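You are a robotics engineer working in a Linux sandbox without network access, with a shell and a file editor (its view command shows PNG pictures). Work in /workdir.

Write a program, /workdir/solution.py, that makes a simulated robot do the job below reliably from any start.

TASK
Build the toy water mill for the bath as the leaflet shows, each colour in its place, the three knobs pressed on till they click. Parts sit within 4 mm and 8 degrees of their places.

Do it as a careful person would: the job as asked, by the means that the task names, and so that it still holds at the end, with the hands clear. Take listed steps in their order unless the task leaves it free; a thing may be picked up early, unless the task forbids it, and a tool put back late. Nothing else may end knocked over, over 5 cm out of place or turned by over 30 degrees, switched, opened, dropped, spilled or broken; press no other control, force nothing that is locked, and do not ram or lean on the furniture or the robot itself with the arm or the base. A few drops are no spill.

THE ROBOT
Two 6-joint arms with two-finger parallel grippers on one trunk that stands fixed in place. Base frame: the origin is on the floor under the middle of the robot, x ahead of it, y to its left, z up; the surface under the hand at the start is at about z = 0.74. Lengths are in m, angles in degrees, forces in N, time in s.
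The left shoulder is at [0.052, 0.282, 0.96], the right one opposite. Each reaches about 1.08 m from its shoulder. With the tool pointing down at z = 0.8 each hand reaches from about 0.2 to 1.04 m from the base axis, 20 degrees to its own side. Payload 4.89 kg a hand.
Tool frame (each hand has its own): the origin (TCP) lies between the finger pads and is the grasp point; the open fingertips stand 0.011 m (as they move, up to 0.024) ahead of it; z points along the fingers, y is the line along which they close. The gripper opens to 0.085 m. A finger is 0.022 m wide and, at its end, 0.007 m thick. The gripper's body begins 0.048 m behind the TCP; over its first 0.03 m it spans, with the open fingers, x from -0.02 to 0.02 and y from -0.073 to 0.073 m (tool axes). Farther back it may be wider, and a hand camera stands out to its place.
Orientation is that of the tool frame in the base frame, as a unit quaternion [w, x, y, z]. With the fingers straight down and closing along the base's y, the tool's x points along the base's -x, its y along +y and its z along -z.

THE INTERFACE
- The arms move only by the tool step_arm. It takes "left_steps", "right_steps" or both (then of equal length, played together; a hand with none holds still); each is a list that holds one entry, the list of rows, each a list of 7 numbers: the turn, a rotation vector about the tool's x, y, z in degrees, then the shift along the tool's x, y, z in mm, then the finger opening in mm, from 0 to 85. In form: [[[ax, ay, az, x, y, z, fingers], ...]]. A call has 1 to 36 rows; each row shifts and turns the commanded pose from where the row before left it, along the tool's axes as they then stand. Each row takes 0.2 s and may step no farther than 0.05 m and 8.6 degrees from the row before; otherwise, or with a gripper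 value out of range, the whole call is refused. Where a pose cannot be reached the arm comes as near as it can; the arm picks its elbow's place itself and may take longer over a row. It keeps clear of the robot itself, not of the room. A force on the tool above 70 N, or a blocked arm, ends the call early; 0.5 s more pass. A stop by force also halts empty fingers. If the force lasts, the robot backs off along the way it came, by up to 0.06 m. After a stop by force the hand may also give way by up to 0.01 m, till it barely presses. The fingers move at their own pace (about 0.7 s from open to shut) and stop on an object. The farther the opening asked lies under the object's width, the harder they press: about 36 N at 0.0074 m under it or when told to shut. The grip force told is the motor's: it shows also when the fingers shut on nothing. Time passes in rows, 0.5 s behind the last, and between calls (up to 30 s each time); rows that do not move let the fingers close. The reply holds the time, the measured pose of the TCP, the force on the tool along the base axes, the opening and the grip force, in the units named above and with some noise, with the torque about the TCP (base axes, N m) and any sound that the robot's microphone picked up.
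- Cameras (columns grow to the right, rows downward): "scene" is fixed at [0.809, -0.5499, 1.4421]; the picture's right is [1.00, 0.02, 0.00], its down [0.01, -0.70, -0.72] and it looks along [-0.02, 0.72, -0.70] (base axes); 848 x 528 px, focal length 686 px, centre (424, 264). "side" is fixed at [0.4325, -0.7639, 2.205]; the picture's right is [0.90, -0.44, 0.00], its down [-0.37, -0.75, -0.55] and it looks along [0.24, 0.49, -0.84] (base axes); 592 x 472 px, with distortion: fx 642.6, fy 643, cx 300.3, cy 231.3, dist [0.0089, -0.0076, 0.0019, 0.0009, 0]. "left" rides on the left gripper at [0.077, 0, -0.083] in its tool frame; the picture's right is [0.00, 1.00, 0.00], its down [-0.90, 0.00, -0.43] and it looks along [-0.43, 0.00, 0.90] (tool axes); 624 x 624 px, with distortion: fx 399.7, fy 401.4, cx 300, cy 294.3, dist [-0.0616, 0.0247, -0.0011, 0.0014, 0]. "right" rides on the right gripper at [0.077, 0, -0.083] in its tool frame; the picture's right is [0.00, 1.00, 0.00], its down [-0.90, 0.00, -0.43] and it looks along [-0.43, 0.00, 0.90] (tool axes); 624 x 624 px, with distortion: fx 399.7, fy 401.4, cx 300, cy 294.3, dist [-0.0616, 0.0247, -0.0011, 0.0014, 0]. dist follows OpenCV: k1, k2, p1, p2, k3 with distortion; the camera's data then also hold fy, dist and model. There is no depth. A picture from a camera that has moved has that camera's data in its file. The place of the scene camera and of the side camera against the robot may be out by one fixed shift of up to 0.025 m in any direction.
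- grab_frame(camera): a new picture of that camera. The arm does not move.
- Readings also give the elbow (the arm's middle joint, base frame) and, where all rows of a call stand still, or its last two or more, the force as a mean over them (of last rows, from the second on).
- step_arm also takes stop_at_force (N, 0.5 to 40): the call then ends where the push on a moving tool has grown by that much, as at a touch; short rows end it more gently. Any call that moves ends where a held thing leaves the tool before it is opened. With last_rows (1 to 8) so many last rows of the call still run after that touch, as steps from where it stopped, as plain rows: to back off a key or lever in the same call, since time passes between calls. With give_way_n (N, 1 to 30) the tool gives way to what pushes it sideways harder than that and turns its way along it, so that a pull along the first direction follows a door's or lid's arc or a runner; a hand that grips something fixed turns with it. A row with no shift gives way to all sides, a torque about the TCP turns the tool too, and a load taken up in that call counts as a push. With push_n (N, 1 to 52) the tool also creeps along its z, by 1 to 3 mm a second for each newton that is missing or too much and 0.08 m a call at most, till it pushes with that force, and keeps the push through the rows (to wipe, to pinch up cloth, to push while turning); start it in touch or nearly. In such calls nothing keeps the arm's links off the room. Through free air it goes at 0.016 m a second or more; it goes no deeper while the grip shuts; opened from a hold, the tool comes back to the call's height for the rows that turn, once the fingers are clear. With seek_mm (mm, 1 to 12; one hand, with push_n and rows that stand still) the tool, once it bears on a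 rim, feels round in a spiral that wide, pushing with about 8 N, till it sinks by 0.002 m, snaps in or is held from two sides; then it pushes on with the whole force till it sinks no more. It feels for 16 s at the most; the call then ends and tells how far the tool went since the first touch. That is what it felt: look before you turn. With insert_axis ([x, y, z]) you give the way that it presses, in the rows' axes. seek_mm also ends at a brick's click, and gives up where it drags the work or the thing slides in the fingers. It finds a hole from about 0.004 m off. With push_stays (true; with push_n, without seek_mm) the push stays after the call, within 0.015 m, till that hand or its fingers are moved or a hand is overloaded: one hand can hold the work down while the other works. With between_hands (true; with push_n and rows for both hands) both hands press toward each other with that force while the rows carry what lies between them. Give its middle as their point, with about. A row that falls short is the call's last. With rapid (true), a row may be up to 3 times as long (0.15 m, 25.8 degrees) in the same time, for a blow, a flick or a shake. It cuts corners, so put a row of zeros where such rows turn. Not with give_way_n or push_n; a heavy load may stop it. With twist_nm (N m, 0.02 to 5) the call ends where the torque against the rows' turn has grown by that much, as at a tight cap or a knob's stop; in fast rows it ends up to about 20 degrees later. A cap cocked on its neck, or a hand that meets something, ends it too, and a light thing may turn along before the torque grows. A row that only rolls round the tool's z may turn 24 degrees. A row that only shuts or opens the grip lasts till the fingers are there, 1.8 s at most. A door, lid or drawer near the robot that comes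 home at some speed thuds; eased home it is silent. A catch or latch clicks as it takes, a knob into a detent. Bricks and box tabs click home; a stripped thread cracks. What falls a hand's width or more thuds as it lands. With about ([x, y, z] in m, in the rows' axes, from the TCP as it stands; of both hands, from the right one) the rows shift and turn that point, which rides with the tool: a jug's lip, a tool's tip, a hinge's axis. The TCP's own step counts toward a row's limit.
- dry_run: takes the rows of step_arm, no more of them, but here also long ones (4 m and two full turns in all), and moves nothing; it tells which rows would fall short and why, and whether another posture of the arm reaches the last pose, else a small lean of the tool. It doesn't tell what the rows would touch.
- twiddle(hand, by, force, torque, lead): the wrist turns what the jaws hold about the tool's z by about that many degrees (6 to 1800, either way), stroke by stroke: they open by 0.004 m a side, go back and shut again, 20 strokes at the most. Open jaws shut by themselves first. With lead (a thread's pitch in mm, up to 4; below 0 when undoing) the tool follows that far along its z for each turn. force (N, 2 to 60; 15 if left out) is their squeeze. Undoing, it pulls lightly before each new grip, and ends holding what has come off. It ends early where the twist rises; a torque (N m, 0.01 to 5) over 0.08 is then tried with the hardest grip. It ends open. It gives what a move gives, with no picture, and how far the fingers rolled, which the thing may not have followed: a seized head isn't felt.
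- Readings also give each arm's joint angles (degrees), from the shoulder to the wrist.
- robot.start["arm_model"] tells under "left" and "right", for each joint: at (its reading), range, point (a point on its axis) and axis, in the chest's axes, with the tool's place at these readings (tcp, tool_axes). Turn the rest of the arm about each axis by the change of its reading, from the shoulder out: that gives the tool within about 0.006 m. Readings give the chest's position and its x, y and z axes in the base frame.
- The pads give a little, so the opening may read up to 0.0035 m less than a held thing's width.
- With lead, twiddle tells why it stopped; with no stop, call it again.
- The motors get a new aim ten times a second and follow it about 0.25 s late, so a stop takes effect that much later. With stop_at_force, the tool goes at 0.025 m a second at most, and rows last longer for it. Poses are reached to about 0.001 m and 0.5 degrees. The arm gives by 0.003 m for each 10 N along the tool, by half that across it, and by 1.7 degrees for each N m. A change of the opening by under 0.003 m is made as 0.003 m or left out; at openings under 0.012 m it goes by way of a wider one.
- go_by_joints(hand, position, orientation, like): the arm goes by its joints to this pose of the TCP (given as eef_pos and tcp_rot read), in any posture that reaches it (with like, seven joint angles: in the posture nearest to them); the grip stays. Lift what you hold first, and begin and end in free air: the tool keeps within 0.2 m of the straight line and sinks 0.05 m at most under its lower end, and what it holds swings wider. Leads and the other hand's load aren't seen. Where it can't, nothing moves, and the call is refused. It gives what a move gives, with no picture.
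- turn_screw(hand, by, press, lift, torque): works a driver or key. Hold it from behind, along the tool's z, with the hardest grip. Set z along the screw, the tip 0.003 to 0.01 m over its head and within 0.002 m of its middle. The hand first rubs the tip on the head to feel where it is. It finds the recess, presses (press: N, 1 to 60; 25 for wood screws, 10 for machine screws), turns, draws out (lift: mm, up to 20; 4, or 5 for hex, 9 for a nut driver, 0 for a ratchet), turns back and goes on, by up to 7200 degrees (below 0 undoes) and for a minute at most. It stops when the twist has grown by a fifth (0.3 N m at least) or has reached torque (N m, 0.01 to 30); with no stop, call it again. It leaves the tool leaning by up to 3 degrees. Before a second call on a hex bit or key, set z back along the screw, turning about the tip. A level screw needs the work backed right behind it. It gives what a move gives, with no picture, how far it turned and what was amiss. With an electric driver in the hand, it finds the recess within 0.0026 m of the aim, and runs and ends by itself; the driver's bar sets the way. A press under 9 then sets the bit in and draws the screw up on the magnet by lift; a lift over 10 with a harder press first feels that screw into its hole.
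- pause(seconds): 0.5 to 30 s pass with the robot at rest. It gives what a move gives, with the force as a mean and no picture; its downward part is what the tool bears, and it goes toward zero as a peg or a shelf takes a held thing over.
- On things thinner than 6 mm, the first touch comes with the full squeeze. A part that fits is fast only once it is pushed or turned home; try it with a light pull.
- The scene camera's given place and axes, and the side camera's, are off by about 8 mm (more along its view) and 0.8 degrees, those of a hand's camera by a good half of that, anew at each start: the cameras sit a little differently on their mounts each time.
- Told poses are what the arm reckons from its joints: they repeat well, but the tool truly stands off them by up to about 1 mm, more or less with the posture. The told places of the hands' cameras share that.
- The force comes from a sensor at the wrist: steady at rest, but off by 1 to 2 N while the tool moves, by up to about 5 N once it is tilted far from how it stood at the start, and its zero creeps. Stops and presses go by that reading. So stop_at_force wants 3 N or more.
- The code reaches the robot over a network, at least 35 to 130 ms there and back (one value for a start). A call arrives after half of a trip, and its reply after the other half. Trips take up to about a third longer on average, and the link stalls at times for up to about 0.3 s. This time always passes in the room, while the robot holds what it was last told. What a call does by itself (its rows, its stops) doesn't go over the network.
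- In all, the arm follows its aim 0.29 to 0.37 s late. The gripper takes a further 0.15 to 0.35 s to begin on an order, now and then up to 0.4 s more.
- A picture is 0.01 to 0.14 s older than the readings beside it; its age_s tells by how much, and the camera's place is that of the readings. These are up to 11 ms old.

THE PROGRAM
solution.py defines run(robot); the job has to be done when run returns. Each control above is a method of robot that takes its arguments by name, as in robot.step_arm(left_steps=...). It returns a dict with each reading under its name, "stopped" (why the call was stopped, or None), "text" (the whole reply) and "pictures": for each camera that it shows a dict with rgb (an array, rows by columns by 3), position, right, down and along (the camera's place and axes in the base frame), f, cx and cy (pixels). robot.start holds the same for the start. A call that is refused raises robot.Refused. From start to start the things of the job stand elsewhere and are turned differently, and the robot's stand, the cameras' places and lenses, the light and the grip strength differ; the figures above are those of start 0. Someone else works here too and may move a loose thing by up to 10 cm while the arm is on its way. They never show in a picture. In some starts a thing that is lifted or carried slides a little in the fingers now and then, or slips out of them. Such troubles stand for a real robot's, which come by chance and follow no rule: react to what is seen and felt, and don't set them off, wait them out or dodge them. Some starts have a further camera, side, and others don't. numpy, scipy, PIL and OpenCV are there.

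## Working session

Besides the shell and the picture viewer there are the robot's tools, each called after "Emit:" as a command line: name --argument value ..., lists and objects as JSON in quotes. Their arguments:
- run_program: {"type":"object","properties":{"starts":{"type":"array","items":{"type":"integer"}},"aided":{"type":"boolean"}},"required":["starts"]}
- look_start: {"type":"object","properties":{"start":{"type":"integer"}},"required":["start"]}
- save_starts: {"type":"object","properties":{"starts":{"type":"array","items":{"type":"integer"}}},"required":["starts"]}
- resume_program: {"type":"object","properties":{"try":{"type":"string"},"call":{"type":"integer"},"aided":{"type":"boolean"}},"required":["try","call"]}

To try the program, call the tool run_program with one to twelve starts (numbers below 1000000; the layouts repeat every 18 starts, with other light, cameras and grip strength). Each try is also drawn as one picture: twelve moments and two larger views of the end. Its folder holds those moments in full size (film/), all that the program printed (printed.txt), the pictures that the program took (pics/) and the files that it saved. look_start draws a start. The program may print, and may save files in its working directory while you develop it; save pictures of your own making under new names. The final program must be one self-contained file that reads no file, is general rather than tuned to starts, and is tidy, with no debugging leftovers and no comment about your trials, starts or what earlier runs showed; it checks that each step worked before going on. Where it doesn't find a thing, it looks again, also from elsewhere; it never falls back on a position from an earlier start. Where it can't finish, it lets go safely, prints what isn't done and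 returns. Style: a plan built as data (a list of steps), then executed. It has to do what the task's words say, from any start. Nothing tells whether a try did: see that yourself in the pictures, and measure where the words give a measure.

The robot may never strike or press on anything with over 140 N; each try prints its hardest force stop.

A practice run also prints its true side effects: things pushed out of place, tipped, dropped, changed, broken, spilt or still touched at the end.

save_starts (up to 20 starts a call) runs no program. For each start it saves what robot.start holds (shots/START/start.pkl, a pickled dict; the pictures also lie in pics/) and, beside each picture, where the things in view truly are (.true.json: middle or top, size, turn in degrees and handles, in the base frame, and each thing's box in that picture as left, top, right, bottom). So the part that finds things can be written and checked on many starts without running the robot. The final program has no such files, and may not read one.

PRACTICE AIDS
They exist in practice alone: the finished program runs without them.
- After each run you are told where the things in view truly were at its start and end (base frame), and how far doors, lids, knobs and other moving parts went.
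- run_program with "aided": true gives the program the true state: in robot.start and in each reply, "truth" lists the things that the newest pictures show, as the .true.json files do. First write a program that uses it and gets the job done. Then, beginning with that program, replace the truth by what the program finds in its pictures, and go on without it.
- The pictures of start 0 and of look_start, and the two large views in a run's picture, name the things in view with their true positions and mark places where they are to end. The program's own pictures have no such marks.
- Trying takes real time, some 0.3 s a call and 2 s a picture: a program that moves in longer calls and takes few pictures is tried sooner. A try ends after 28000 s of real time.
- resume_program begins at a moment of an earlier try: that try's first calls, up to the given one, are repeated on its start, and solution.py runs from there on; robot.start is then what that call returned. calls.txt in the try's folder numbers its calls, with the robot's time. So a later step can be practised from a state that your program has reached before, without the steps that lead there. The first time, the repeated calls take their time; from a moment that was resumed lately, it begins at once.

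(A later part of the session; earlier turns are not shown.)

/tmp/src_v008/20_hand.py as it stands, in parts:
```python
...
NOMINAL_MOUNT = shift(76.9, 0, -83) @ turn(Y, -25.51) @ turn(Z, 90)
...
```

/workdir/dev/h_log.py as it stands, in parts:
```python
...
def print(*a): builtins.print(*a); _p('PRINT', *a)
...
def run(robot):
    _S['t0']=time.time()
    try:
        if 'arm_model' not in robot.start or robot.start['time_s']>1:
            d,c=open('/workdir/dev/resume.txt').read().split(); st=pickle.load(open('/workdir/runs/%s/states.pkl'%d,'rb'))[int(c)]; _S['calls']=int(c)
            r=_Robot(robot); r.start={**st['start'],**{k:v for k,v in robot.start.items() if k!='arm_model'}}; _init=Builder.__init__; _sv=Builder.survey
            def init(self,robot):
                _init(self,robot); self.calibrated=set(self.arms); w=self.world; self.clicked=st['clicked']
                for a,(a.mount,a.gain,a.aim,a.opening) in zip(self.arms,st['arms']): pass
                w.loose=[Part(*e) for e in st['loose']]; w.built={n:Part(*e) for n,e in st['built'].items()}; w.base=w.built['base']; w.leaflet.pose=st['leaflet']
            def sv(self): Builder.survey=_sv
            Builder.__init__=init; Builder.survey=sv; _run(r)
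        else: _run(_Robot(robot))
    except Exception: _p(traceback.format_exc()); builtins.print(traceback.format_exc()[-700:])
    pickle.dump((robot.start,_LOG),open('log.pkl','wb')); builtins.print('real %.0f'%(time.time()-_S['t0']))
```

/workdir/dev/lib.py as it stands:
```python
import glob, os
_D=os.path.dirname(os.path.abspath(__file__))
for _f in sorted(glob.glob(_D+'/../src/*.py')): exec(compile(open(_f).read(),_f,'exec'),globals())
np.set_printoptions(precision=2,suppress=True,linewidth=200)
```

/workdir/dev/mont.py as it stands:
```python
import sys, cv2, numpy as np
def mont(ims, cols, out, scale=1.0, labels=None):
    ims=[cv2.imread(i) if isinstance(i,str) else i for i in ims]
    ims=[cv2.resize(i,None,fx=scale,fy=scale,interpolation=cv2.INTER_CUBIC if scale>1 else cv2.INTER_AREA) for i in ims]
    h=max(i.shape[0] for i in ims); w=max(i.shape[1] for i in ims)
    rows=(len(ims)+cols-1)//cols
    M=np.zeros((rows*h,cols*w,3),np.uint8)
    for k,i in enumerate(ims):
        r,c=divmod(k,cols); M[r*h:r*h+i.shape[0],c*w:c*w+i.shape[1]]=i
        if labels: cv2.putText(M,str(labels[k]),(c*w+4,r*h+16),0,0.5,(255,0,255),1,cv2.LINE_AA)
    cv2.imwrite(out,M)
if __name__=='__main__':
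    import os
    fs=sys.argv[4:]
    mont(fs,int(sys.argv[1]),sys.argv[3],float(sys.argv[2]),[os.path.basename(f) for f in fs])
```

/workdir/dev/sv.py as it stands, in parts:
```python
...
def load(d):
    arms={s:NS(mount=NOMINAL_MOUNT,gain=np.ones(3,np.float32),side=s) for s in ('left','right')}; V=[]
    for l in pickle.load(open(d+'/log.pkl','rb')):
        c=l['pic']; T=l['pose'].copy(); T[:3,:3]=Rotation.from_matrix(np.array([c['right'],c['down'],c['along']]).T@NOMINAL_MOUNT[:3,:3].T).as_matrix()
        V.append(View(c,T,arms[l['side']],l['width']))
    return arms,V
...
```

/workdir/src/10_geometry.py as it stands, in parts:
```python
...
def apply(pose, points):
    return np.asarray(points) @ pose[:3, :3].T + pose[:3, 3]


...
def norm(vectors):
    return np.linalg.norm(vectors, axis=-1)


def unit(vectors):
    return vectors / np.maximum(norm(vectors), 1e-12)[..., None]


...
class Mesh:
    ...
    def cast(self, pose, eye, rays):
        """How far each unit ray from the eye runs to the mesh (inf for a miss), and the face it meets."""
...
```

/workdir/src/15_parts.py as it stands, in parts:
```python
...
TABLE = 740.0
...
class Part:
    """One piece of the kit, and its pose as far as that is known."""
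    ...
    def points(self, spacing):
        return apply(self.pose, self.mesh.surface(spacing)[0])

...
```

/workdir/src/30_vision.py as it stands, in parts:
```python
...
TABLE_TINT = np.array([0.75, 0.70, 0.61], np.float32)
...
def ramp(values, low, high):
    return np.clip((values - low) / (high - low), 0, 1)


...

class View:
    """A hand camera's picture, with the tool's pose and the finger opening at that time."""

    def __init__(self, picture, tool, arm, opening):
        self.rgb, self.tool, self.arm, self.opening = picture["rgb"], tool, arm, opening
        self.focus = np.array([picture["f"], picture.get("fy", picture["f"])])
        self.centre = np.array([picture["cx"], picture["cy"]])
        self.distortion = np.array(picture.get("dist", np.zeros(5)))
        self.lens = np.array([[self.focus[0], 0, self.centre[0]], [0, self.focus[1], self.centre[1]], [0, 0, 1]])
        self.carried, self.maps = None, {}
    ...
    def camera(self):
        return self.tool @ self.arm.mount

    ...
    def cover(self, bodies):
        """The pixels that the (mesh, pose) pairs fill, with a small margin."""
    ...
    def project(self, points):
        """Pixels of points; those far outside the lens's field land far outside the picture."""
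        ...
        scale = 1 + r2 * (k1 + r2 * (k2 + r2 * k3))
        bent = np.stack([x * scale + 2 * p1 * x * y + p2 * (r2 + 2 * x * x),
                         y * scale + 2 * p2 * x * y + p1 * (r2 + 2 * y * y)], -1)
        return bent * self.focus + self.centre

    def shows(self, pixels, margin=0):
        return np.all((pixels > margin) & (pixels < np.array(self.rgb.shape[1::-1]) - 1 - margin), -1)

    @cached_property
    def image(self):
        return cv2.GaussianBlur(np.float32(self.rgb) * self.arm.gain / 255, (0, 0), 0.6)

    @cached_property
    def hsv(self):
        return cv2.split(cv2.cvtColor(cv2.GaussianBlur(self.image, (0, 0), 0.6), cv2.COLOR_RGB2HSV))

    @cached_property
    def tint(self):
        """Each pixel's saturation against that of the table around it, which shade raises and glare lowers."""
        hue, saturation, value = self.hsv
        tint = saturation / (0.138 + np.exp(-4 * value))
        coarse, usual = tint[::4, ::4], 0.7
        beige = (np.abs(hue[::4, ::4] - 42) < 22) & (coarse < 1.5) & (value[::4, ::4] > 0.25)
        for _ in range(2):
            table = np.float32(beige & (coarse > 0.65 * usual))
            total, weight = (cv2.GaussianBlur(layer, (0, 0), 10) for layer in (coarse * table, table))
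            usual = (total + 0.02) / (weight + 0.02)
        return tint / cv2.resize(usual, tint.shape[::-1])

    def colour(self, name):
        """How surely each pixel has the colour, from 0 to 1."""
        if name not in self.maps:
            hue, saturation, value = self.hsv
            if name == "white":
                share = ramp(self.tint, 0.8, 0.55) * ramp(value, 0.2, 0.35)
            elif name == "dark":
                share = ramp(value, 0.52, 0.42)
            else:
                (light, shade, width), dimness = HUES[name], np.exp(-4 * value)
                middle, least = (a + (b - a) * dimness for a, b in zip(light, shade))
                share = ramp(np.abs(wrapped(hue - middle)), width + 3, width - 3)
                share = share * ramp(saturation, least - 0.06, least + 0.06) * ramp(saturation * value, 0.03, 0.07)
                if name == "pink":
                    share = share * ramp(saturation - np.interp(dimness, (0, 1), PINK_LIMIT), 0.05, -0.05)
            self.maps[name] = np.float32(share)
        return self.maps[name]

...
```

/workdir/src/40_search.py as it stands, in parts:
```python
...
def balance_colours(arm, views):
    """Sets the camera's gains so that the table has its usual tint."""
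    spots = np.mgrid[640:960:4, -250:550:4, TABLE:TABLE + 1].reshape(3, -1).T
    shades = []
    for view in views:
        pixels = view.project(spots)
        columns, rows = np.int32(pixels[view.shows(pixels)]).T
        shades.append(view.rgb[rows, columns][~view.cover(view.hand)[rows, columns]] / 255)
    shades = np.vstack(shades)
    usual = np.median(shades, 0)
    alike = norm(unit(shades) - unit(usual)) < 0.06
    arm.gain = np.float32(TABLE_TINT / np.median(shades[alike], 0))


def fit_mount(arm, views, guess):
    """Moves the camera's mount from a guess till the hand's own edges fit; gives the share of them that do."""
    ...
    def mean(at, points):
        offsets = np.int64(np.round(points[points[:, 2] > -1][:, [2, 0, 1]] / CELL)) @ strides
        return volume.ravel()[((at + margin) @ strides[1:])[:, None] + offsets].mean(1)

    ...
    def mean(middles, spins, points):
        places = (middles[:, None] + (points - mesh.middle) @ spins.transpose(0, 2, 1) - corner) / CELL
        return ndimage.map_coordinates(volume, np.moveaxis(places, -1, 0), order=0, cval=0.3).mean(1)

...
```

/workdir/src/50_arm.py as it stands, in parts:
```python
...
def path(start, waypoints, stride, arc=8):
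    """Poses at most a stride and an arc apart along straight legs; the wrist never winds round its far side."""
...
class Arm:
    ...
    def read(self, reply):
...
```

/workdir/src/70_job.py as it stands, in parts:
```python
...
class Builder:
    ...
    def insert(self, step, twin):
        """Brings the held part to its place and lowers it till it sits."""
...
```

View /workdir/view/a.png

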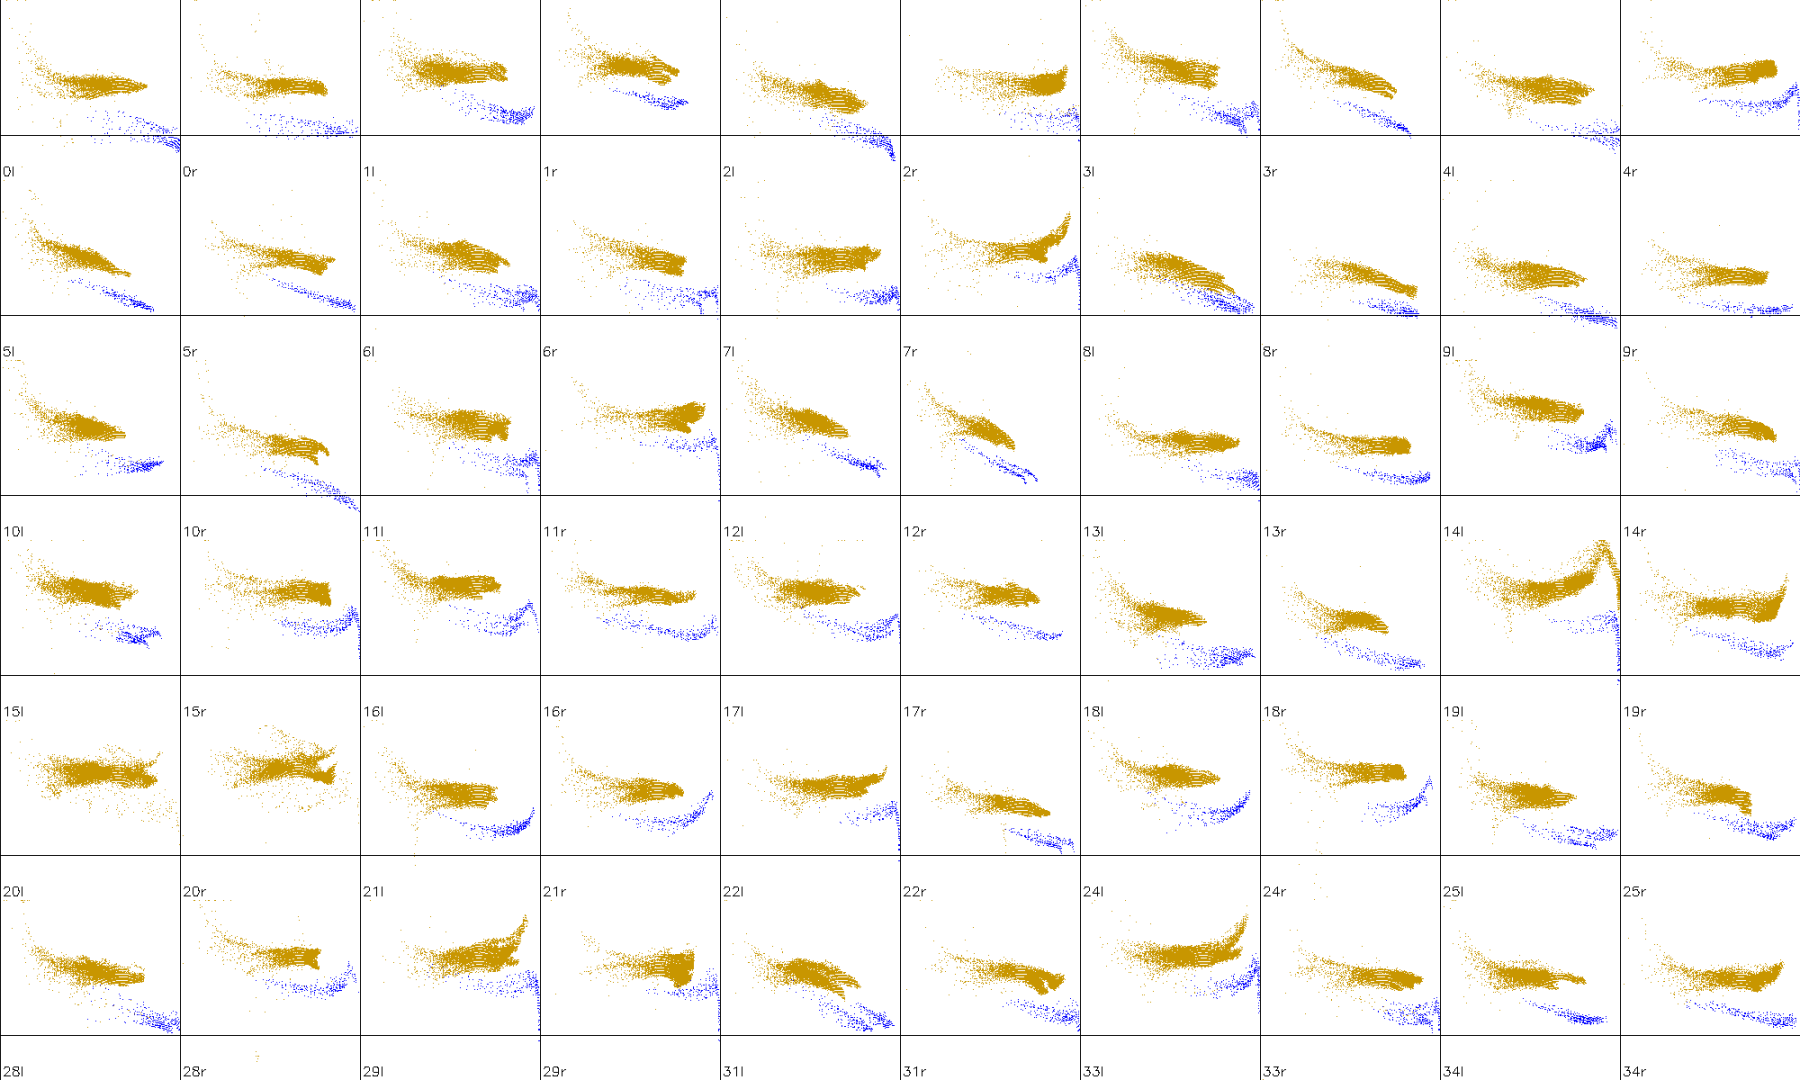

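```bash
cd /workdir && cat src/50_arm.py && cat dev/sv.py | head -40 && grep -n "gain\|\.tint" src/*.py
```

```text
# ---------------------------------------------------------------------------------------------
# An arm: its reach and its moves.
# ---------------------------------------------------------------------------------------------

class Chain:
    """An arm's kinematics, for many postures at once."""
    JOINTS = [0, 1, 3, 4, 5, 6]
    ELBOW, PITCH, ROLL = 2, 4, 5

    def __init__(self, start, side):
        model = start["arm_model"][side]
        chest = np.eye(4)
        chest[:3, :3], chest[:3, 3] = np.transpose(start["chest axes"]), 1000 * np.array(start["chest position"])
        self.angles, self.ranges, points, axes = (np.array(model[key], float)[self.JOINTS]
                                                  for key in ("at", "range", "point", "axis"))
        self.points, self.axes = apply(chest, 1000 * points), unit(axes @ chest[:3, :3].T)
        self.tcp = apply(chest, 1000 * np.array(model["tcp"]))
        self.tool_axes = chest[:3, :3] @ np.transpose(model["tool_axes"])

    def forward(self, angles):
        """The TCP, the tool's axes, and each joint's point and axis."""
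        spin, offset = np.tile(np.eye(3), (len(angles), 1, 1)), np.zeros((len(angles), 3))
        points, axes = [], []
        for point, axis, change in zip(self.points, self.axes, np.radians(angles - self.angles).T):
            points.append(spin @ point + offset)
            axes.append(spin @ axis)
            cross = np.cross(np.eye(3), axis)
            sine, cosine = np.sin(change)[:, None, None], np.cos(change)[:, None, None]
            spin = spin @ (np.eye(3) + sine * cross + (1 - cosine) * (cross @ cross))
            offset = points[-1] - spin @ point
        return spin @ self.tcp + offset, spin @ self.tool_axes, np.stack(points, 1), np.stack(axes, 1)

    def solve(self, poses):
        """The joint angles for tool poses, and which poses are in easy reach."""
        lever = 300.0
        angles, active = np.tile(self.angles, (len(poses), 1)), np.arange(len(poses))
        for _ in range(22):
            tcp, tool_axes, points, axes = self.forward(angles[active])
            twist = Rotation.from_matrix(poses[active, :3, :3] @ tool_axes.transpose(0, 2, 1)).as_rotvec()
            error = np.c_[poses[active, :3, 3] - tcp, lever * twist]
            rates = np.concatenate([np.cross(axes, tcp[:, None] - points), lever * axes], -1)
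            change = np.linalg.solve(rates @ rates.transpose(0, 2, 1) + 50 * np.eye(6), rates @ error[..., None])
            angles[active] += np.clip(np.degrees(change[..., 0]), -25, 25)
            angles[:, self.ELBOW] = np.maximum(angles[:, self.ELBOW], 8)
            active = active[norm(error) > 0.5]
            if not len(active):
                break
        easy = np.all((angles > self.ranges[:, 0] + 12) & (angles < self.ranges[:, 1] - 8), 1)
        easy &= np.abs(angles[:, self.PITCH] - 90) < 62
        easy[active] = False
        return angles, easy

    def wrist(self, angles):
        """Points along the middle of the forearm and the wrist."""
        elbow, forearm_end, wrist = self.forward(angles)[2].transpose(1, 0, 2)[2:5]
        return np.stack([(elbow + forearm_end) / 2, forearm_end, wrist], 1)


def path(start, waypoints, stride, arc=8):
    """Poses at most a stride and an arc apart along straight legs; the wrist never winds round its far side."""
    poses = []
    for end in waypoints:
        first, last = (step_between(DOWN, pose) for pose in (start, end))
        count = int(np.ceil(max(norm(last[:3] - first[:3]) / stride, norm(last[3:] - first[3:]) / arc) - 1e-3))
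        poses += [moved(DOWN, first + (last - first) * k / count) for k in range(1, count + 1)]
        start = end
    return np.array(poses or [start])


class Arm:
    """One arm with its hand and camera. The aim is the pose last commanded."""

    def __init__(self, robot, side):
        self.robot, self.side, self.chain = robot, side, Chain(robot.start, side)
        self.mount, self.gain = NOMINAL_MOUNT, np.ones(3, np.float32)
        self.clicks = 0
        self.read(robot.start)
        self.aim, self.opening = self.pose, 85.0

    def read(self, reply):
        w, *vector = reply[f"{self.side}_tcp_rot"]
        self.pose = shift(*1000 * np.array(reply[f"{self.side}_eef_pos"]))
        self.pose[:3, :3] = Rotation.from_quat([*vector, w]).as_matrix()
        self.width = 1000 * reply[f"{self.side}_grip_width"]
        self.force = np.array(reply.get(f"{self.side}_mean force") or reply[f"{self.side}_wrist_force"])
        self.stopped = reply["stopped"]
        self.listen(reply)

    def listen(self, reply):
        self.clicks += "snap" in reply["text"] or "click" in reply["text"]

    def move(self, waypoints, stride=35.0, opening=None, **options):
        """Goes through the waypoints and tells whether it came to their end."""
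        self.opening = self.opening if opening is None else float(np.clip(opening, 0, 85))
        poses = path(self.aim, waypoints, stride)
        for first in range(0, len(poses), 33):
            leg = [self.aim, *poses[first:first + 33]]
            rows = [self.row(inverse(before) @ after) for before, after in zip(leg, leg[1:])]
            rows += [self.row(np.eye(4))] * 2 * (first + 33 >= len(poses))
            self.read(self.robot.step_arm(**{f"{self.side}_steps": [rows]}, **options))
            self.aim = leg[-1]
            miss = step_between(self.aim, self.pose)
            if self.stopped or norm(miss[:3]) > 42 or norm(miss[3:]) > 5:
                self.aim = nearest_on(leg, self.pose)
                return False
        return True

    def row(self, step):
        step = step_between(np.eye(4), step)
        return [*step[3:].tolist(), *step[:3].tolist(), self.opening]

    def reaches(self, pose):
        return self.chain.solve(pose[None])[1][0]

    def grip(self, opening):
        self.opening = float(np.clip(opening, 0, 85))
        self.read(self.robot.step_arm(**{f"{self.side}_steps": [[self.row(np.eye(4))]]}))

    def trust_readings(self):
        """In free air the tool stands about where it was sent, so a lasting difference is the aim's fault."""
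        miss = step_between(self.aim, self.pose)
        self.aim = moved(self.aim, miss * ramp(np.abs(miss), -1.5, 2))

    def look(self):
        reply = self.robot.grab_frame(camera=self.side)
        self.listen(reply)
        picture = reply["pictures"][self.side]
        axes = np.transpose([picture["right"], picture["down"], picture["along"]])
        tool = self.pose.copy()
        tool[:3, :3] = Rotation.from_matrix(axes @ NOMINAL_MOUNT[:3, :3].T).as_matrix()
        return View(picture, tool, self, self.width)


def nearest_on(poses, pose):
    """The pose on a path that lies nearest to the given one."""
    fine = np.array([poses[0], *path(poses[0], poses, 0.25, 0.25)])
    turns_off = norm((fine[:, :3, :3] - pose[:3, :3]).reshape(-1, 9))
    return fine[np.argmin(norm(fine[:, :3, 3] - pose[:3, 3]) + 30 * turns_off)]
from lib import *
import pickle,json,time,sys
from types import SimpleNamespace as NS
from mont import mont
NAMES={'water mill base':'base','long mill bridge':'long bridge','short mill bridge':'short bridge','mill spinner':'spinner','mill sieve':'sieve','toy buoy':'buoy'}
def kind_of(n): return NAMES.get(n) or n.replace(' mill','').replace(' paddle','')
def truth_of(start):
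    T={}
    for f in ('scene','side','left','right'):
        try: th=json.load(open('../shots/%d/pics/000_%s.true.json'%(start%18,f)))['things']
        except FileNotFoundError: continue
        for t in th:
            k=kind_of(t['name']); e=(np.array(t['centre'])*1000,t['yaw'])
            if all(norm(e[0]-o[0])>5 for o in T.get(k,[])): T.setdefault(k,[]).append(e)
    return T
def load(d):
    arms={s:NS(mount=NOMINAL_MOUNT,gain=np.ones(3,np.float32),side=s) for s in ('left','right')}; V=[]
    for l in pickle.load(open(d+'/log.pkl','rb')):
        c=l['pic']; T=l['pose'].copy(); T[:3,:3]=Rotation.from_matrix(np.array([c['right'],c['down'],c['along']]).T@NOMINAL_MOUNT[:3,:3].T).as_matrix()
        V.append(View(c,T,arms[l['side']],l['width']))
    return arms,V
if __name__=='__main__':
  for n in map(int,sys.argv[1:]):
    arms,V=load('../runs/006_start%d'%n); T=truth_of(n); t=time.time()
    for s,a in arms.items():
        vs=[v for v in V if v.arm is a]; balance_colours(a,vs); calibrate_mount(a,vs); print(n,s,a.gain,step_between(NOMINAL_MOUNT,a.mount))
    print('t %.1f'%(time.time()-t)); known=[]
    for kind in KINDS:
      for _ in range(max(1,sum(s.kind==kind for s in PLAN))):
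        p=Part(kind); t=time.time(); G=guesses(p,V,known,p.shape.rests[:1]); t1=time.time()
        F=[fit_part(p,g,V,known,ON_TABLE,(6,4,2.5)) for _,g in G[:3]]
        p.pose=F[0].pose; known.append(p)
        e=min((p.middle-c for c,y in T.get(kind,[(p.middle,0)])),key=norm)[:2]
        print('%-14s'%kind,e,' | '.join('%.2f %.2f %d'%(s,f.support,f.count) for (s,_),f in zip(G,F)),'t %.1f %.1f'%(t1-t,time.time()-t1))
    for it in range(3):
        for s,a in arms.items(): calibrate_mount(a,[v for v in V if v.arm is a],known)
        for p in known: p.pose=fit_part(p,p.pose,V,known,ON_TABLE,(2.5,)).pose
        print([step_between(NOMINAL_MOUNT,a.mount) for a in arms.values()])
src/20_hand.py:12:# Edges that the hand's camera sees against the table: two ends, and the direction that leads outward.
src/30_vision.py:82:        return cv2.GaussianBlur(np.float32(self.rgb) * self.arm.gain / 255, (0, 0), 0.6)
src/30_vision.py:90:        """Each pixel's saturation against that of the table around it, which shade raises and glare lowers."""
src/30_vision.py:106:                share = ramp(self.tint, 0.8, 0.55) * ramp(value, 0.2, 0.35)
src/40_search.py:13:    """Sets the camera's gains so that the table has its usual tint."""
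src/40_search.py:23:    arm.gain = np.float32(TABLE_TINT / np.median(shades[alike], 0))
src/40_search.py:112:    """Poses on or against other parts that explain the pictures' colours, bred from random ones."""
src/50_arm.py:77:        self.mount, self.gain = NOMINAL_MOUNT, np.ones(3, np.float32)
```

```bash
cd /workdir && cp -r src /tmp/src_before_white && cat > /tmp/e1.py <<'EOF'
import sys; sys.path.insert(0,'/workdir/dev'); from ed import *
sub('30_vision',[('''class View:
    """A hand camera's picture''','''def warmth(shades):
    """How much red outweighs blue in the light behind these shades, with the camera's tone curve undone."""
    light = 0.03 - np.log(1.02 - shades)
    return np.log(light[..., 0] / light[..., 2])


class View:
    """A hand camera's picture''')])
s=open('/workdir/src/30_vision.py').read()
a=s.index('    @cached_property\n    def tint'); b=s.index('    def colour(self, name)')
s=s[:a]+'''    @cached_property
    def paleness(self):
        """How much less warm each pixel is than the table around it would be at the same brightness."""
        shades = cv2.GaussianBlur(np.float32(self.rgb) / 255, (0, 0), 0.85)
        paleness = np.float32(np.interp(shades[..., 1], *self.arm.table_warmth) - warmth(shades))
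        coarse, usual = paleness[::4, ::4], 0
        _, saturation, value = (layer[::4, ::4] for layer in self.hsv)
        for width in (0.2, 0.12):
            table = np.float32((np.abs(coarse - usual) < width) & (saturation < 0.45) & (value > 0.25))
            total, weight = (cv2.GaussianBlur(layer, (0, 0), 10) for layer in (coarse * table, table))
            usual = total / (weight + 0.02)
        return paleness - cv2.resize(usual, paleness.shape[::-1])

'''+s[b:]
s=s.replace("share = ramp(self.tint, 0.8, 0.55) * ramp(value, 0.2, 0.35)","share = ramp(self.paleness, 0.07, 0.16) * ramp(saturation, 0.36, 0.28) * ramp(value, 0.2, 0.35)")
open('/workdir/src/30_vision.py','w').write(s)
sub('40_search',[('''"""Sets the camera's gains so that the table has its usual tint."""''','''"""Sets the camera's gains so that the table has its usual tint, and learns its warmth from shade to glare."""'''),
('''    arm.gain = np.float32(TABLE_TINT / np.median(shades[alike], 0))
''','''    arm.gain = np.float32(TABLE_TINT / np.median(shades[alike], 0))
    ranked = shades[np.argsort(shades[:, 1] + 1e-3 * shades[:, 0])]
    groups = np.array_split(ranked[len(ranked) // 10:], 12)
    arm.table_warmth = np.transpose([(np.median(group[:, 1]), np.median(warmth(group))) for group in groups])
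''')])
sub('50_arm',[("self.mount, self.gain = NOMINAL_MOUNT, np.ones(3, np.float32)","self.mount, self.gain, self.table_warmth = NOMINAL_MOUNT, np.ones(3, np.float32), None")])
EOF
python3 /tmp/e1.py; cat dev/lib.py; cat > dev/w4.py <<'EOF'
from rp import *
S={e['n']:e for e in pickle.load(open('/tmp/surveys.pkl','rb'))}
def oldwhite(v):
    hue, saturation, value = v.hsv
    tint = saturation / (0.138 + np.exp(-4 * value))
    coarse, usual = tint[::4, ::4], 0.7
    beige = (np.abs(hue[::4, ::4] - 42) < 22) & (coarse < 1.5) & (value[::4, ::4] > 0.25)
    for _ in range(2):
        table = np.float32(beige & (coarse > 0.65 * usual))
        total, weight = (cv2.GaussianBlur(layer, (0, 0), 10) for layer in (coarse * table, table))
        usual = (total + 0.02) / (weight + 0.02)
    return ramp(tint / cv2.resize(usual, tint.shape[::-1]), 0.8, 0.55) * ramp(value, 0.2, 0.35)
def prep(e):
    V=e['views']
    for g in (V[:4],V[4:]): balance_colours(g[0].arm,g)
    return V
if __name__=='__main__':
  ims=[]
  for a in sys.argv[1:]:
    n,i=map(int,a.split(':')); v=prep(S[n])[i]
    ims+=[np.ascontiguousarray(v.rgb[...,::-1])]+[cv2.cvtColor(np.uint8(255*m),cv2.COLOR_GRAY2BGR) for m in (oldwhite(v),v.colour('white'))]
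  mont(ims,6,'/workdir/view/a.png',0.5)
EOF
cd dev && python3 w4.py 20:0 20:4 19:0 19:1 8:0 11:4 12:4 31:0
```

```text
import glob, os
_D=os.path.dirname(os.path.abspath(__file__))
for _f in sorted(glob.glob(_D+'/../src/*.py')): exec(compile(open(_f).read(),_f,'exec'),globals())
np.set_printoptions(precision=2,suppress=True,linewidth=200)
```

View /workdir/view/a.png

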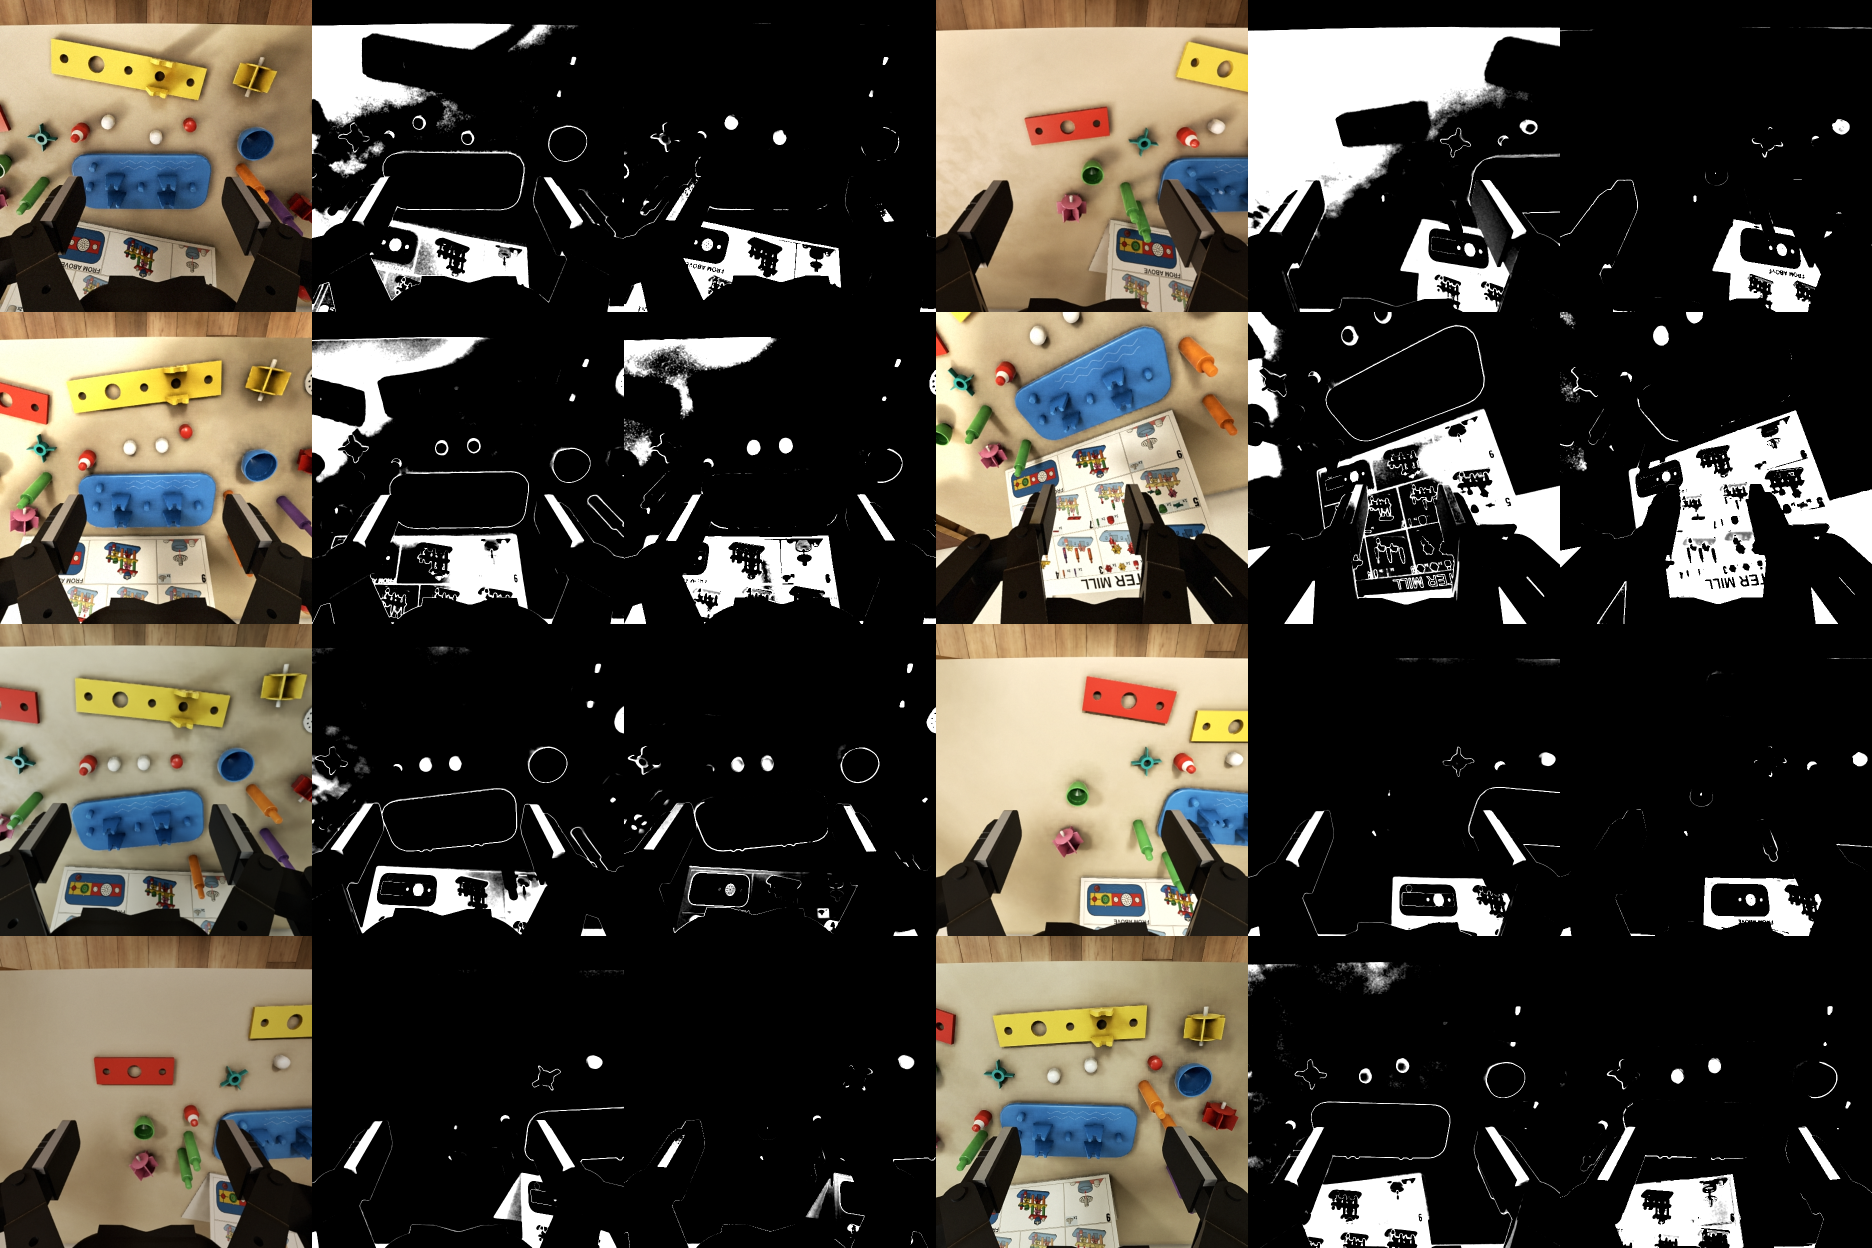

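```bash
cd /workdir && cat > /tmp/e1.py <<'EOF'
import sys; sys.path.insert(0,'/workdir/dev'); from ed import *
sub('30_vision',[('''        for width in (0.2, 0.12):
            table = np.float32((np.abs(coarse - usual) < width) & (saturation < 0.45) & (value > 0.25))
''','''        for _ in range(2):
            table = np.float32((np.abs(coarse - usual + 0.05) < 0.14) & (saturation < 0.45) & (value > 0.25))
''')])
EOF
python3 /tmp/e1.py; cd dev; cat > w5.py <<'EOF'
from w4 import *
spots=np.mgrid[620:980:5,-400:600:5,TABLE:TABLE+1].reshape(3,-1).T
for n,e in S.items():
    V=prep(e); parts=[Part(*p) for p in e['parts'] if p[0]!='leaflet']; L=[Part(*p) for p in e['parts'] if p[0]=='leaflet'][0]
    out='%2d'%n
    for g in (V[:4],V[4:]):
        acc={k:[[],[]] for k in ('table','white knob','sieve','foot')}
        for v in g:
            M=(oldwhite(v),v.colour('white')); hand=v.cover(v.hand)
            def add(k,pts,cov):
                px=v.project(pts); c,r=np.int32(np.round(px[v.shows(px,2)])).T; m=~cov[r,c]
                for a,w in zip(acc[k],M): a.append(w[r[m],c[m]])
            cov=v.cover(v.hand+[(p.mesh,p.pose) for p in parts])
            add('table',spots,cov)
            add('foot',apply(L.pose,np.c_[np.linspace(-200,200,100),np.full(100,4),np.zeros(100)]),cov)
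            for p in parts:
                if p.colour=='white':
                    pts=p.points(2); eye=v.camera[:3,3]; pts=pts[p.mesh.cast(p.pose,eye,unit(pts-eye))[0]>norm(pts-eye)-.5]; pts=pts[norm(pts-p.middle)<24] if p.kind=='sieve' else pts[np.sum(unit(pts-p.middle)*unit(eye-pts),1)>0.4]
                    add(p.kind,pts,hand)
        out+=' | '+'  '.join('%s %s'%(k[:2],'>'.join('%.2f'%np.concatenate(x).mean() if x and len(np.concatenate(x)) else '  - ' for x in a)) for k,a in acc.items())
    print(out)
EOF
python3 w5.py
```

```text
 0 | ta 0.00>0.00  wh 0.97>0.94  si 1.00>0.90  fo 1.00>0.65 | ta 0.00>0.00  wh 1.00>0.88  si   - >  -   fo 1.00>0.65
 1 | ta 0.01>0.00  wh 0.94>0.97  si 0.98>0.88  fo 1.00>0.91 | ta 0.00>0.00  wh 1.00>0.99  si   - >  -   fo 1.00>0.96
 2 | ta 0.00>0.00  wh 0.96>0.93  si 1.00>0.88  fo 0.99>0.60 | ta 0.01>0.00  wh 0.98>0.88  si   - >  -   fo 1.00>0.97
 3 | ta 0.00>0.00  wh 0.79>0.97  si 0.99>0.91  fo 1.00>0.76 | ta 0.00>0.00  wh 0.99>0.93  si   - >  -   fo 1.00>1.00
 4 | ta 0.00>0.00  wh 1.00>0.94  si 0.96>0.80  fo 1.00>0.90 | ta 0.00>0.00  wh 1.00>0.89  si   - >  -   fo 1.00>0.99
 5 | ta 0.01>0.00  wh 0.93>0.96  si 0.93>0.74  fo 0.93>0.58 | ta 0.00>0.00  wh 0.98>0.96  si   - >  -   fo 1.00>0.98
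 6 | ta 0.00>0.00  wh 0.97>0.92  si 1.00>0.82  fo 0.98>0.38 | ta 0.00>0.00  wh 0.99>0.92  si   - >  -   fo 1.00>1.00
 7 | ta 0.00>0.00  wh 0.99>0.97  si 0.99>0.95  fo 1.00>0.62 | ta 0.00>0.00  wh 0.98>0.99  si   - >  -   fo 1.00>0.96
 8 | ta 0.03>0.00  wh 0.94>0.87  si 0.99>0.94  fo 0.93>0.57 | ta 0.00>0.00  wh 0.98>0.96  si   - >  -   fo 0.55>0.55
 9 | ta 0.00>0.00  wh 1.00>0.97  si 0.99>0.95  fo 0.87>0.09 | ta 0.01>0.00  wh 1.00>0.90  si   - >  -   fo 1.00>1.00
10 | ta 0.00>0.00  wh 0.68>0.95  si 0.98>0.87  fo 1.00>1.00 | ta 0.00>0.00  wh 1.00>0.92  si   - >  -   fo 1.00>0.89
11 | ta 0.00>0.00  wh 0.92>0.92  si 0.99>0.85  fo 1.00>0.69 | ta 0.00>0.00  wh 0.92>0.92  si   - >  -   fo 0.92>0.38
12 | ta 0.00>0.00  wh 0.77>0.96  si 1.00>0.89  fo 0.95>0.43 | ta 0.00>0.00  wh 0.93>0.90  si   - >  -   fo 1.00>1.00
13 | ta 0.00>0.00  wh 0.96>0.95  si 1.00>0.87  fo 1.00>0.94 | ta 0.00>0.00  wh 0.99>0.93  si   - >  -   fo 1.00>0.76
14 | ta 0.01>0.00  wh 0.65>0.92  si 0.98>0.90  fo 1.00>0.92 | ta 0.00>0.00  wh 0.97>0.88  si   - >  -   fo 1.00>1.00
15 | ta 0.00>0.00  wh 0.67>0.93  si 0.99>0.77  fo 0.98>0.85 | ta 0.00>0.00  wh 0.96>0.87  si   - >  -   fo 1.00>0.94
16 | ta 0.00>0.00  wh 0.47>0.92  si 0.98>0.87  fo 1.00>0.83 | ta 0.01>0.00  wh 0.92>0.84  si   - >  -   fo 1.00>1.00
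17 | ta 0.01>0.00  wh 0.43>0.94  si 0.96>0.83  fo 0.98>0.79 | ta 0.00>0.00  wh 0.97>0.85  si   - >  -   fo 1.00>1.00
18 | ta 0.01>0.00  wh 0.62>0.96  si 1.00>0.89  fo 1.00>0.81 | ta 0.00>0.00  wh 0.99>0.88  si   - >  -   fo 1.00>0.46
19 | ta 0.10>0.05  wh 0.39>0.96  si 0.97>0.80  fo 1.00>0.79 | ta 0.11>0.00  wh 0.99>0.94  si   - >  -   fo 1.00>0.97
20 | ta 0.11>0.01  wh   - >  -   si 0.98>0.92  fo 1.00>0.00 | ta 0.38>0.01  wh   - >  -   si   - >  -   fo 1.00>0.00
21 | ta 0.00>0.00  wh 0.98>0.95  si 0.99>0.91  fo 1.00>0.63 | ta 0.00>0.00  wh 1.00>0.84  si   - >  -   fo 1.00>0.92
22 | ta 0.01>0.00  wh 0.76>0.96  si 0.99>0.86  fo 1.00>0.85 | ta 0.00>0.00  wh 1.00>1.00  si   - >  -   fo 1.00>0.98
24 | ta 0.00>0.00  wh 0.79>0.89  si 0.99>0.87  fo 1.00>0.44 | ta 0.00>0.00  wh 0.99>0.87  si   - >  -   fo 1.00>1.00
25 | ta 0.01>0.00  wh 0.82>0.95  si 0.99>0.96  fo 1.00>0.67 | ta 0.00>0.00  wh 1.00>0.98  si   - >  -   fo 0.82>0.43
28 | ta 0.00>0.00  wh 0.72>0.96  si 0.98>0.84  fo 1.00>1.00 | ta 0.00>0.00  wh 0.97>0.86  si   - >  -   fo 1.00>0.83
29 | ta 0.00>0.01  wh 0.68>0.91  si 0.98>0.89  fo 1.00>0.69 | ta 0.00>0.00  wh 1.00>0.99  si   - >  -   fo 1.00>0.71
31 | ta 0.01>0.00  wh 0.63>0.94  si 0.97>0.84  fo 1.00>1.00 | ta 0.00>0.00  wh 1.00>1.00  si   - >  -   fo 0.98>0.85
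33 | ta 0.00>0.00  wh 0.95>0.97  si 0.98>0.80  fo 0.95>0.79 | ta 0.00>0.00  wh 1.00>1.00  si   - >  -   fo 1.00>1.00
34 | ta 0.02>0.00  wh 0.91>0.98  si 0.97>0.84  fo 0.95>0.43 | ta 0.00>0.00  wh 1.00>0.93  si   - >  -   fo 0.99>0.83
```

```bash
cd /workdir && cat > /tmp/e1.py <<'EOF'
import sys; sys.path.insert(0,'/workdir/dev'); from ed import *
sub('40_search',[('''    alike = norm(unit(shades) - unit(usual)) < 0.06
    arm.gain = np.float32(TABLE_TINT / np.median(shades[alike], 0))
    ranked = shades[np.argsort(shades[:, 1] + 1e-3 * shades[:, 0])]
    groups = np.array_split(ranked[len(ranked) // 10:], 12)
''','''    unlike = norm(unit(shades) - unit(usual))
    arm.gain = np.float32(TABLE_TINT / np.median(shades[unlike < 0.06], 0))
    table = shades[unlike < 0.2]
    groups = np.array_split(table[np.argsort(table[:, 1])], 20)
''')])
sub('30_vision',[("ramp(self.paleness, 0.07, 0.16)","ramp(self.paleness, 0.05, 0.13)"),("(np.abs(coarse - usual + 0.05) < 0.14)","(np.abs(coarse - usual + 0.06) < 0.13)")])
EOF
python3 /tmp/e1.py; cd dev; python3 w5.py;  python3 w4.py 20:0 20:4 19:0 9:1 8:0 11:4 12:1 6:1
```

```text
 0 | ta 0.00>0.01  wh 0.97>1.00  si 1.00>1.00  fo 1.00>1.00 | ta 0.00>0.00  wh 1.00>1.00  si   - >  -   fo 1.00>1.00
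 1 | ta 0.01>0.01  wh 0.94>0.99  si 0.98>0.98  fo 1.00>1.00 | ta 0.00>0.00  wh 1.00>1.00  si   - >  -   fo 1.00>1.00
 2 | ta 0.00>0.01  wh 0.96>0.99  si 1.00>1.00  fo 0.99>1.00 | ta 0.01>0.01  wh 0.98>1.00  si   - >  -   fo 1.00>1.00
 3 | ta 0.00>0.01  wh 0.79>0.99  si 0.99>0.99  fo 1.00>1.00 | ta 0.00>0.00  wh 0.99>1.00  si   - >  -   fo 1.00>1.00
 4 | ta 0.00>0.01  wh 1.00>1.00  si 0.96>0.96  fo 1.00>1.00 | ta 0.00>0.00  wh 1.00>0.99  si   - >  -   fo 1.00>1.00
 5 | ta 0.01>0.01  wh 0.93>1.00  si 0.93>0.93  fo 0.93>0.93 | ta 0.00>0.01  wh 0.98>1.00  si   - >  -   fo 1.00>1.00
 6 | ta 0.00>0.01  wh 0.97>1.00  si 1.00>1.00  fo 0.98>1.00 | ta 0.00>0.01  wh 0.99>1.00  si   - >  -   fo 1.00>1.00
 7 | ta 0.00>0.01  wh 0.99>1.00  si 0.99>0.99  fo 1.00>1.00 | ta 0.00>0.01  wh 0.98>1.00  si   - >  -   fo 1.00>1.00
 8 | ta 0.03>0.01  wh 0.94>0.93  si 0.99>0.99  fo 0.93>0.92 | ta 0.00>0.01  wh 0.98>0.98  si   - >  -   fo 0.55>0.93
 9 | ta 0.00>0.01  wh 1.00>1.00  si 0.99>0.99  fo 0.87>0.88 | ta 0.01>0.01  wh 1.00>1.00  si   - >  -   fo 1.00>1.00
10 | ta 0.00>0.01  wh 0.68>1.00  si 0.98>0.98  fo 1.00>1.00 | ta 0.00>0.01  wh 1.00>1.00  si   - >  -   fo 1.00>1.00
11 | ta 0.00>0.01  wh 0.92>0.99  si 0.99>0.99  fo 1.00>1.00 | ta 0.00>0.01  wh 0.92>1.00  si   - >  -   fo 0.92>1.00
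12 | ta 0.00>0.01  wh 0.77>0.99  si 1.00>1.00  fo 0.95>0.96 | ta 0.00>0.00  wh 0.93>0.98  si   - >  -   fo 1.00>1.00
13 | ta 0.00>0.01  wh 0.96>1.00  si 1.00>1.00  fo 1.00>1.00 | ta 0.00>0.00  wh 0.99>1.00  si   - >  -   fo 1.00>1.00
14 | ta 0.01>0.01  wh 0.65>0.96  si 0.98>0.98  fo 1.00>1.00 | ta 0.00>0.00  wh 0.97>1.00  si   - >  -   fo 1.00>1.00
15 | ta 0.00>0.01  wh 0.67>1.00  si 0.99>0.99  fo 0.98>1.00 | ta 0.00>0.01  wh 0.96>0.93  si   - >  -   fo 1.00>0.94
16 | ta 0.00>0.01  wh 0.47>1.00  si 0.98>0.98  fo 1.00>1.00 | ta 0.01>0.00  wh 0.92>1.00  si   - >  -   fo 1.00>1.00
17 | ta 0.01>0.01  wh 0.43>0.98  si 0.96>0.96  fo 0.98>1.00 | ta 0.00>0.00  wh 0.97>1.00  si   - >  -   fo 1.00>1.00
18 | ta 0.01>0.02  wh 0.62>1.00  si 1.00>1.00  fo 1.00>1.00 | ta 0.00>0.00  wh 0.99>0.99  si   - >  -   fo 1.00>1.00
19 | ta 0.10>0.04  wh 0.39>1.00  si 0.97>0.97  fo 1.00>1.00 | ta 0.11>0.01  wh 0.99>1.00  si   - >  -   fo 1.00>1.00
20 | ta 0.11>0.02  wh   - >  -   si 0.98>0.98  fo 1.00>0.00 | ta 0.38>0.03  wh   - >  -   si   - >  -   fo 1.00>0.00
21 | ta 0.00>0.01  wh 0.98>0.98  si 0.99>0.99  fo 1.00>1.00 | ta 0.00>0.00  wh 1.00>0.92  si   - >  -   fo 1.00>1.00
22 | ta 0.01>0.01  wh 0.76>0.99  si 0.99>0.99  fo 1.00>1.00 | ta 0.00>0.00  wh 1.00>1.00  si   - >  -   fo 1.00>1.00
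24 | ta 0.00>0.01  wh 0.79>0.97  si 0.99>0.99  fo 1.00>1.00 | ta 0.00>0.00  wh 0.99>0.92  si   - >  -   fo 1.00>1.00
25 | ta 0.01>0.01  wh 0.82>1.00  si 0.99>0.99  fo 1.00>1.00 | ta 0.00>0.00  wh 1.00>1.00  si   - >  -   fo 0.82>0.97
28 | ta 0.00>0.02  wh 0.72>1.00  si 0.98>0.98  fo 1.00>1.00 | ta 0.00>0.01  wh 0.97>0.98  si   - >  -   fo 1.00>1.00
29 | ta 0.00>0.02  wh 0.68>0.96  si 0.98>0.98  fo 1.00>1.00 | ta 0.00>0.02  wh 1.00>1.00  si   - >  -   fo 1.00>1.00
31 | ta 0.01>0.02  wh 0.63>0.98  si 0.97>0.97  fo 1.00>1.00 | ta 0.00>0.01  wh 1.00>1.00  si   - >  -   fo 0.98>1.00
33 | ta 0.00>0.01  wh 0.95>1.00  si 0.98>0.98  fo 0.95>1.00 | ta 0.00>0.01  wh 1.00>1.00  si   - >  -   fo 1.00>1.00
34 | ta 0.02>0.01  wh 0.91>1.00  si 0.97>0.97  fo 0.95>0.94 | ta 0.00>0.00  wh 1.00>1.00  si   - >  -   fo 0.99>1.00
```

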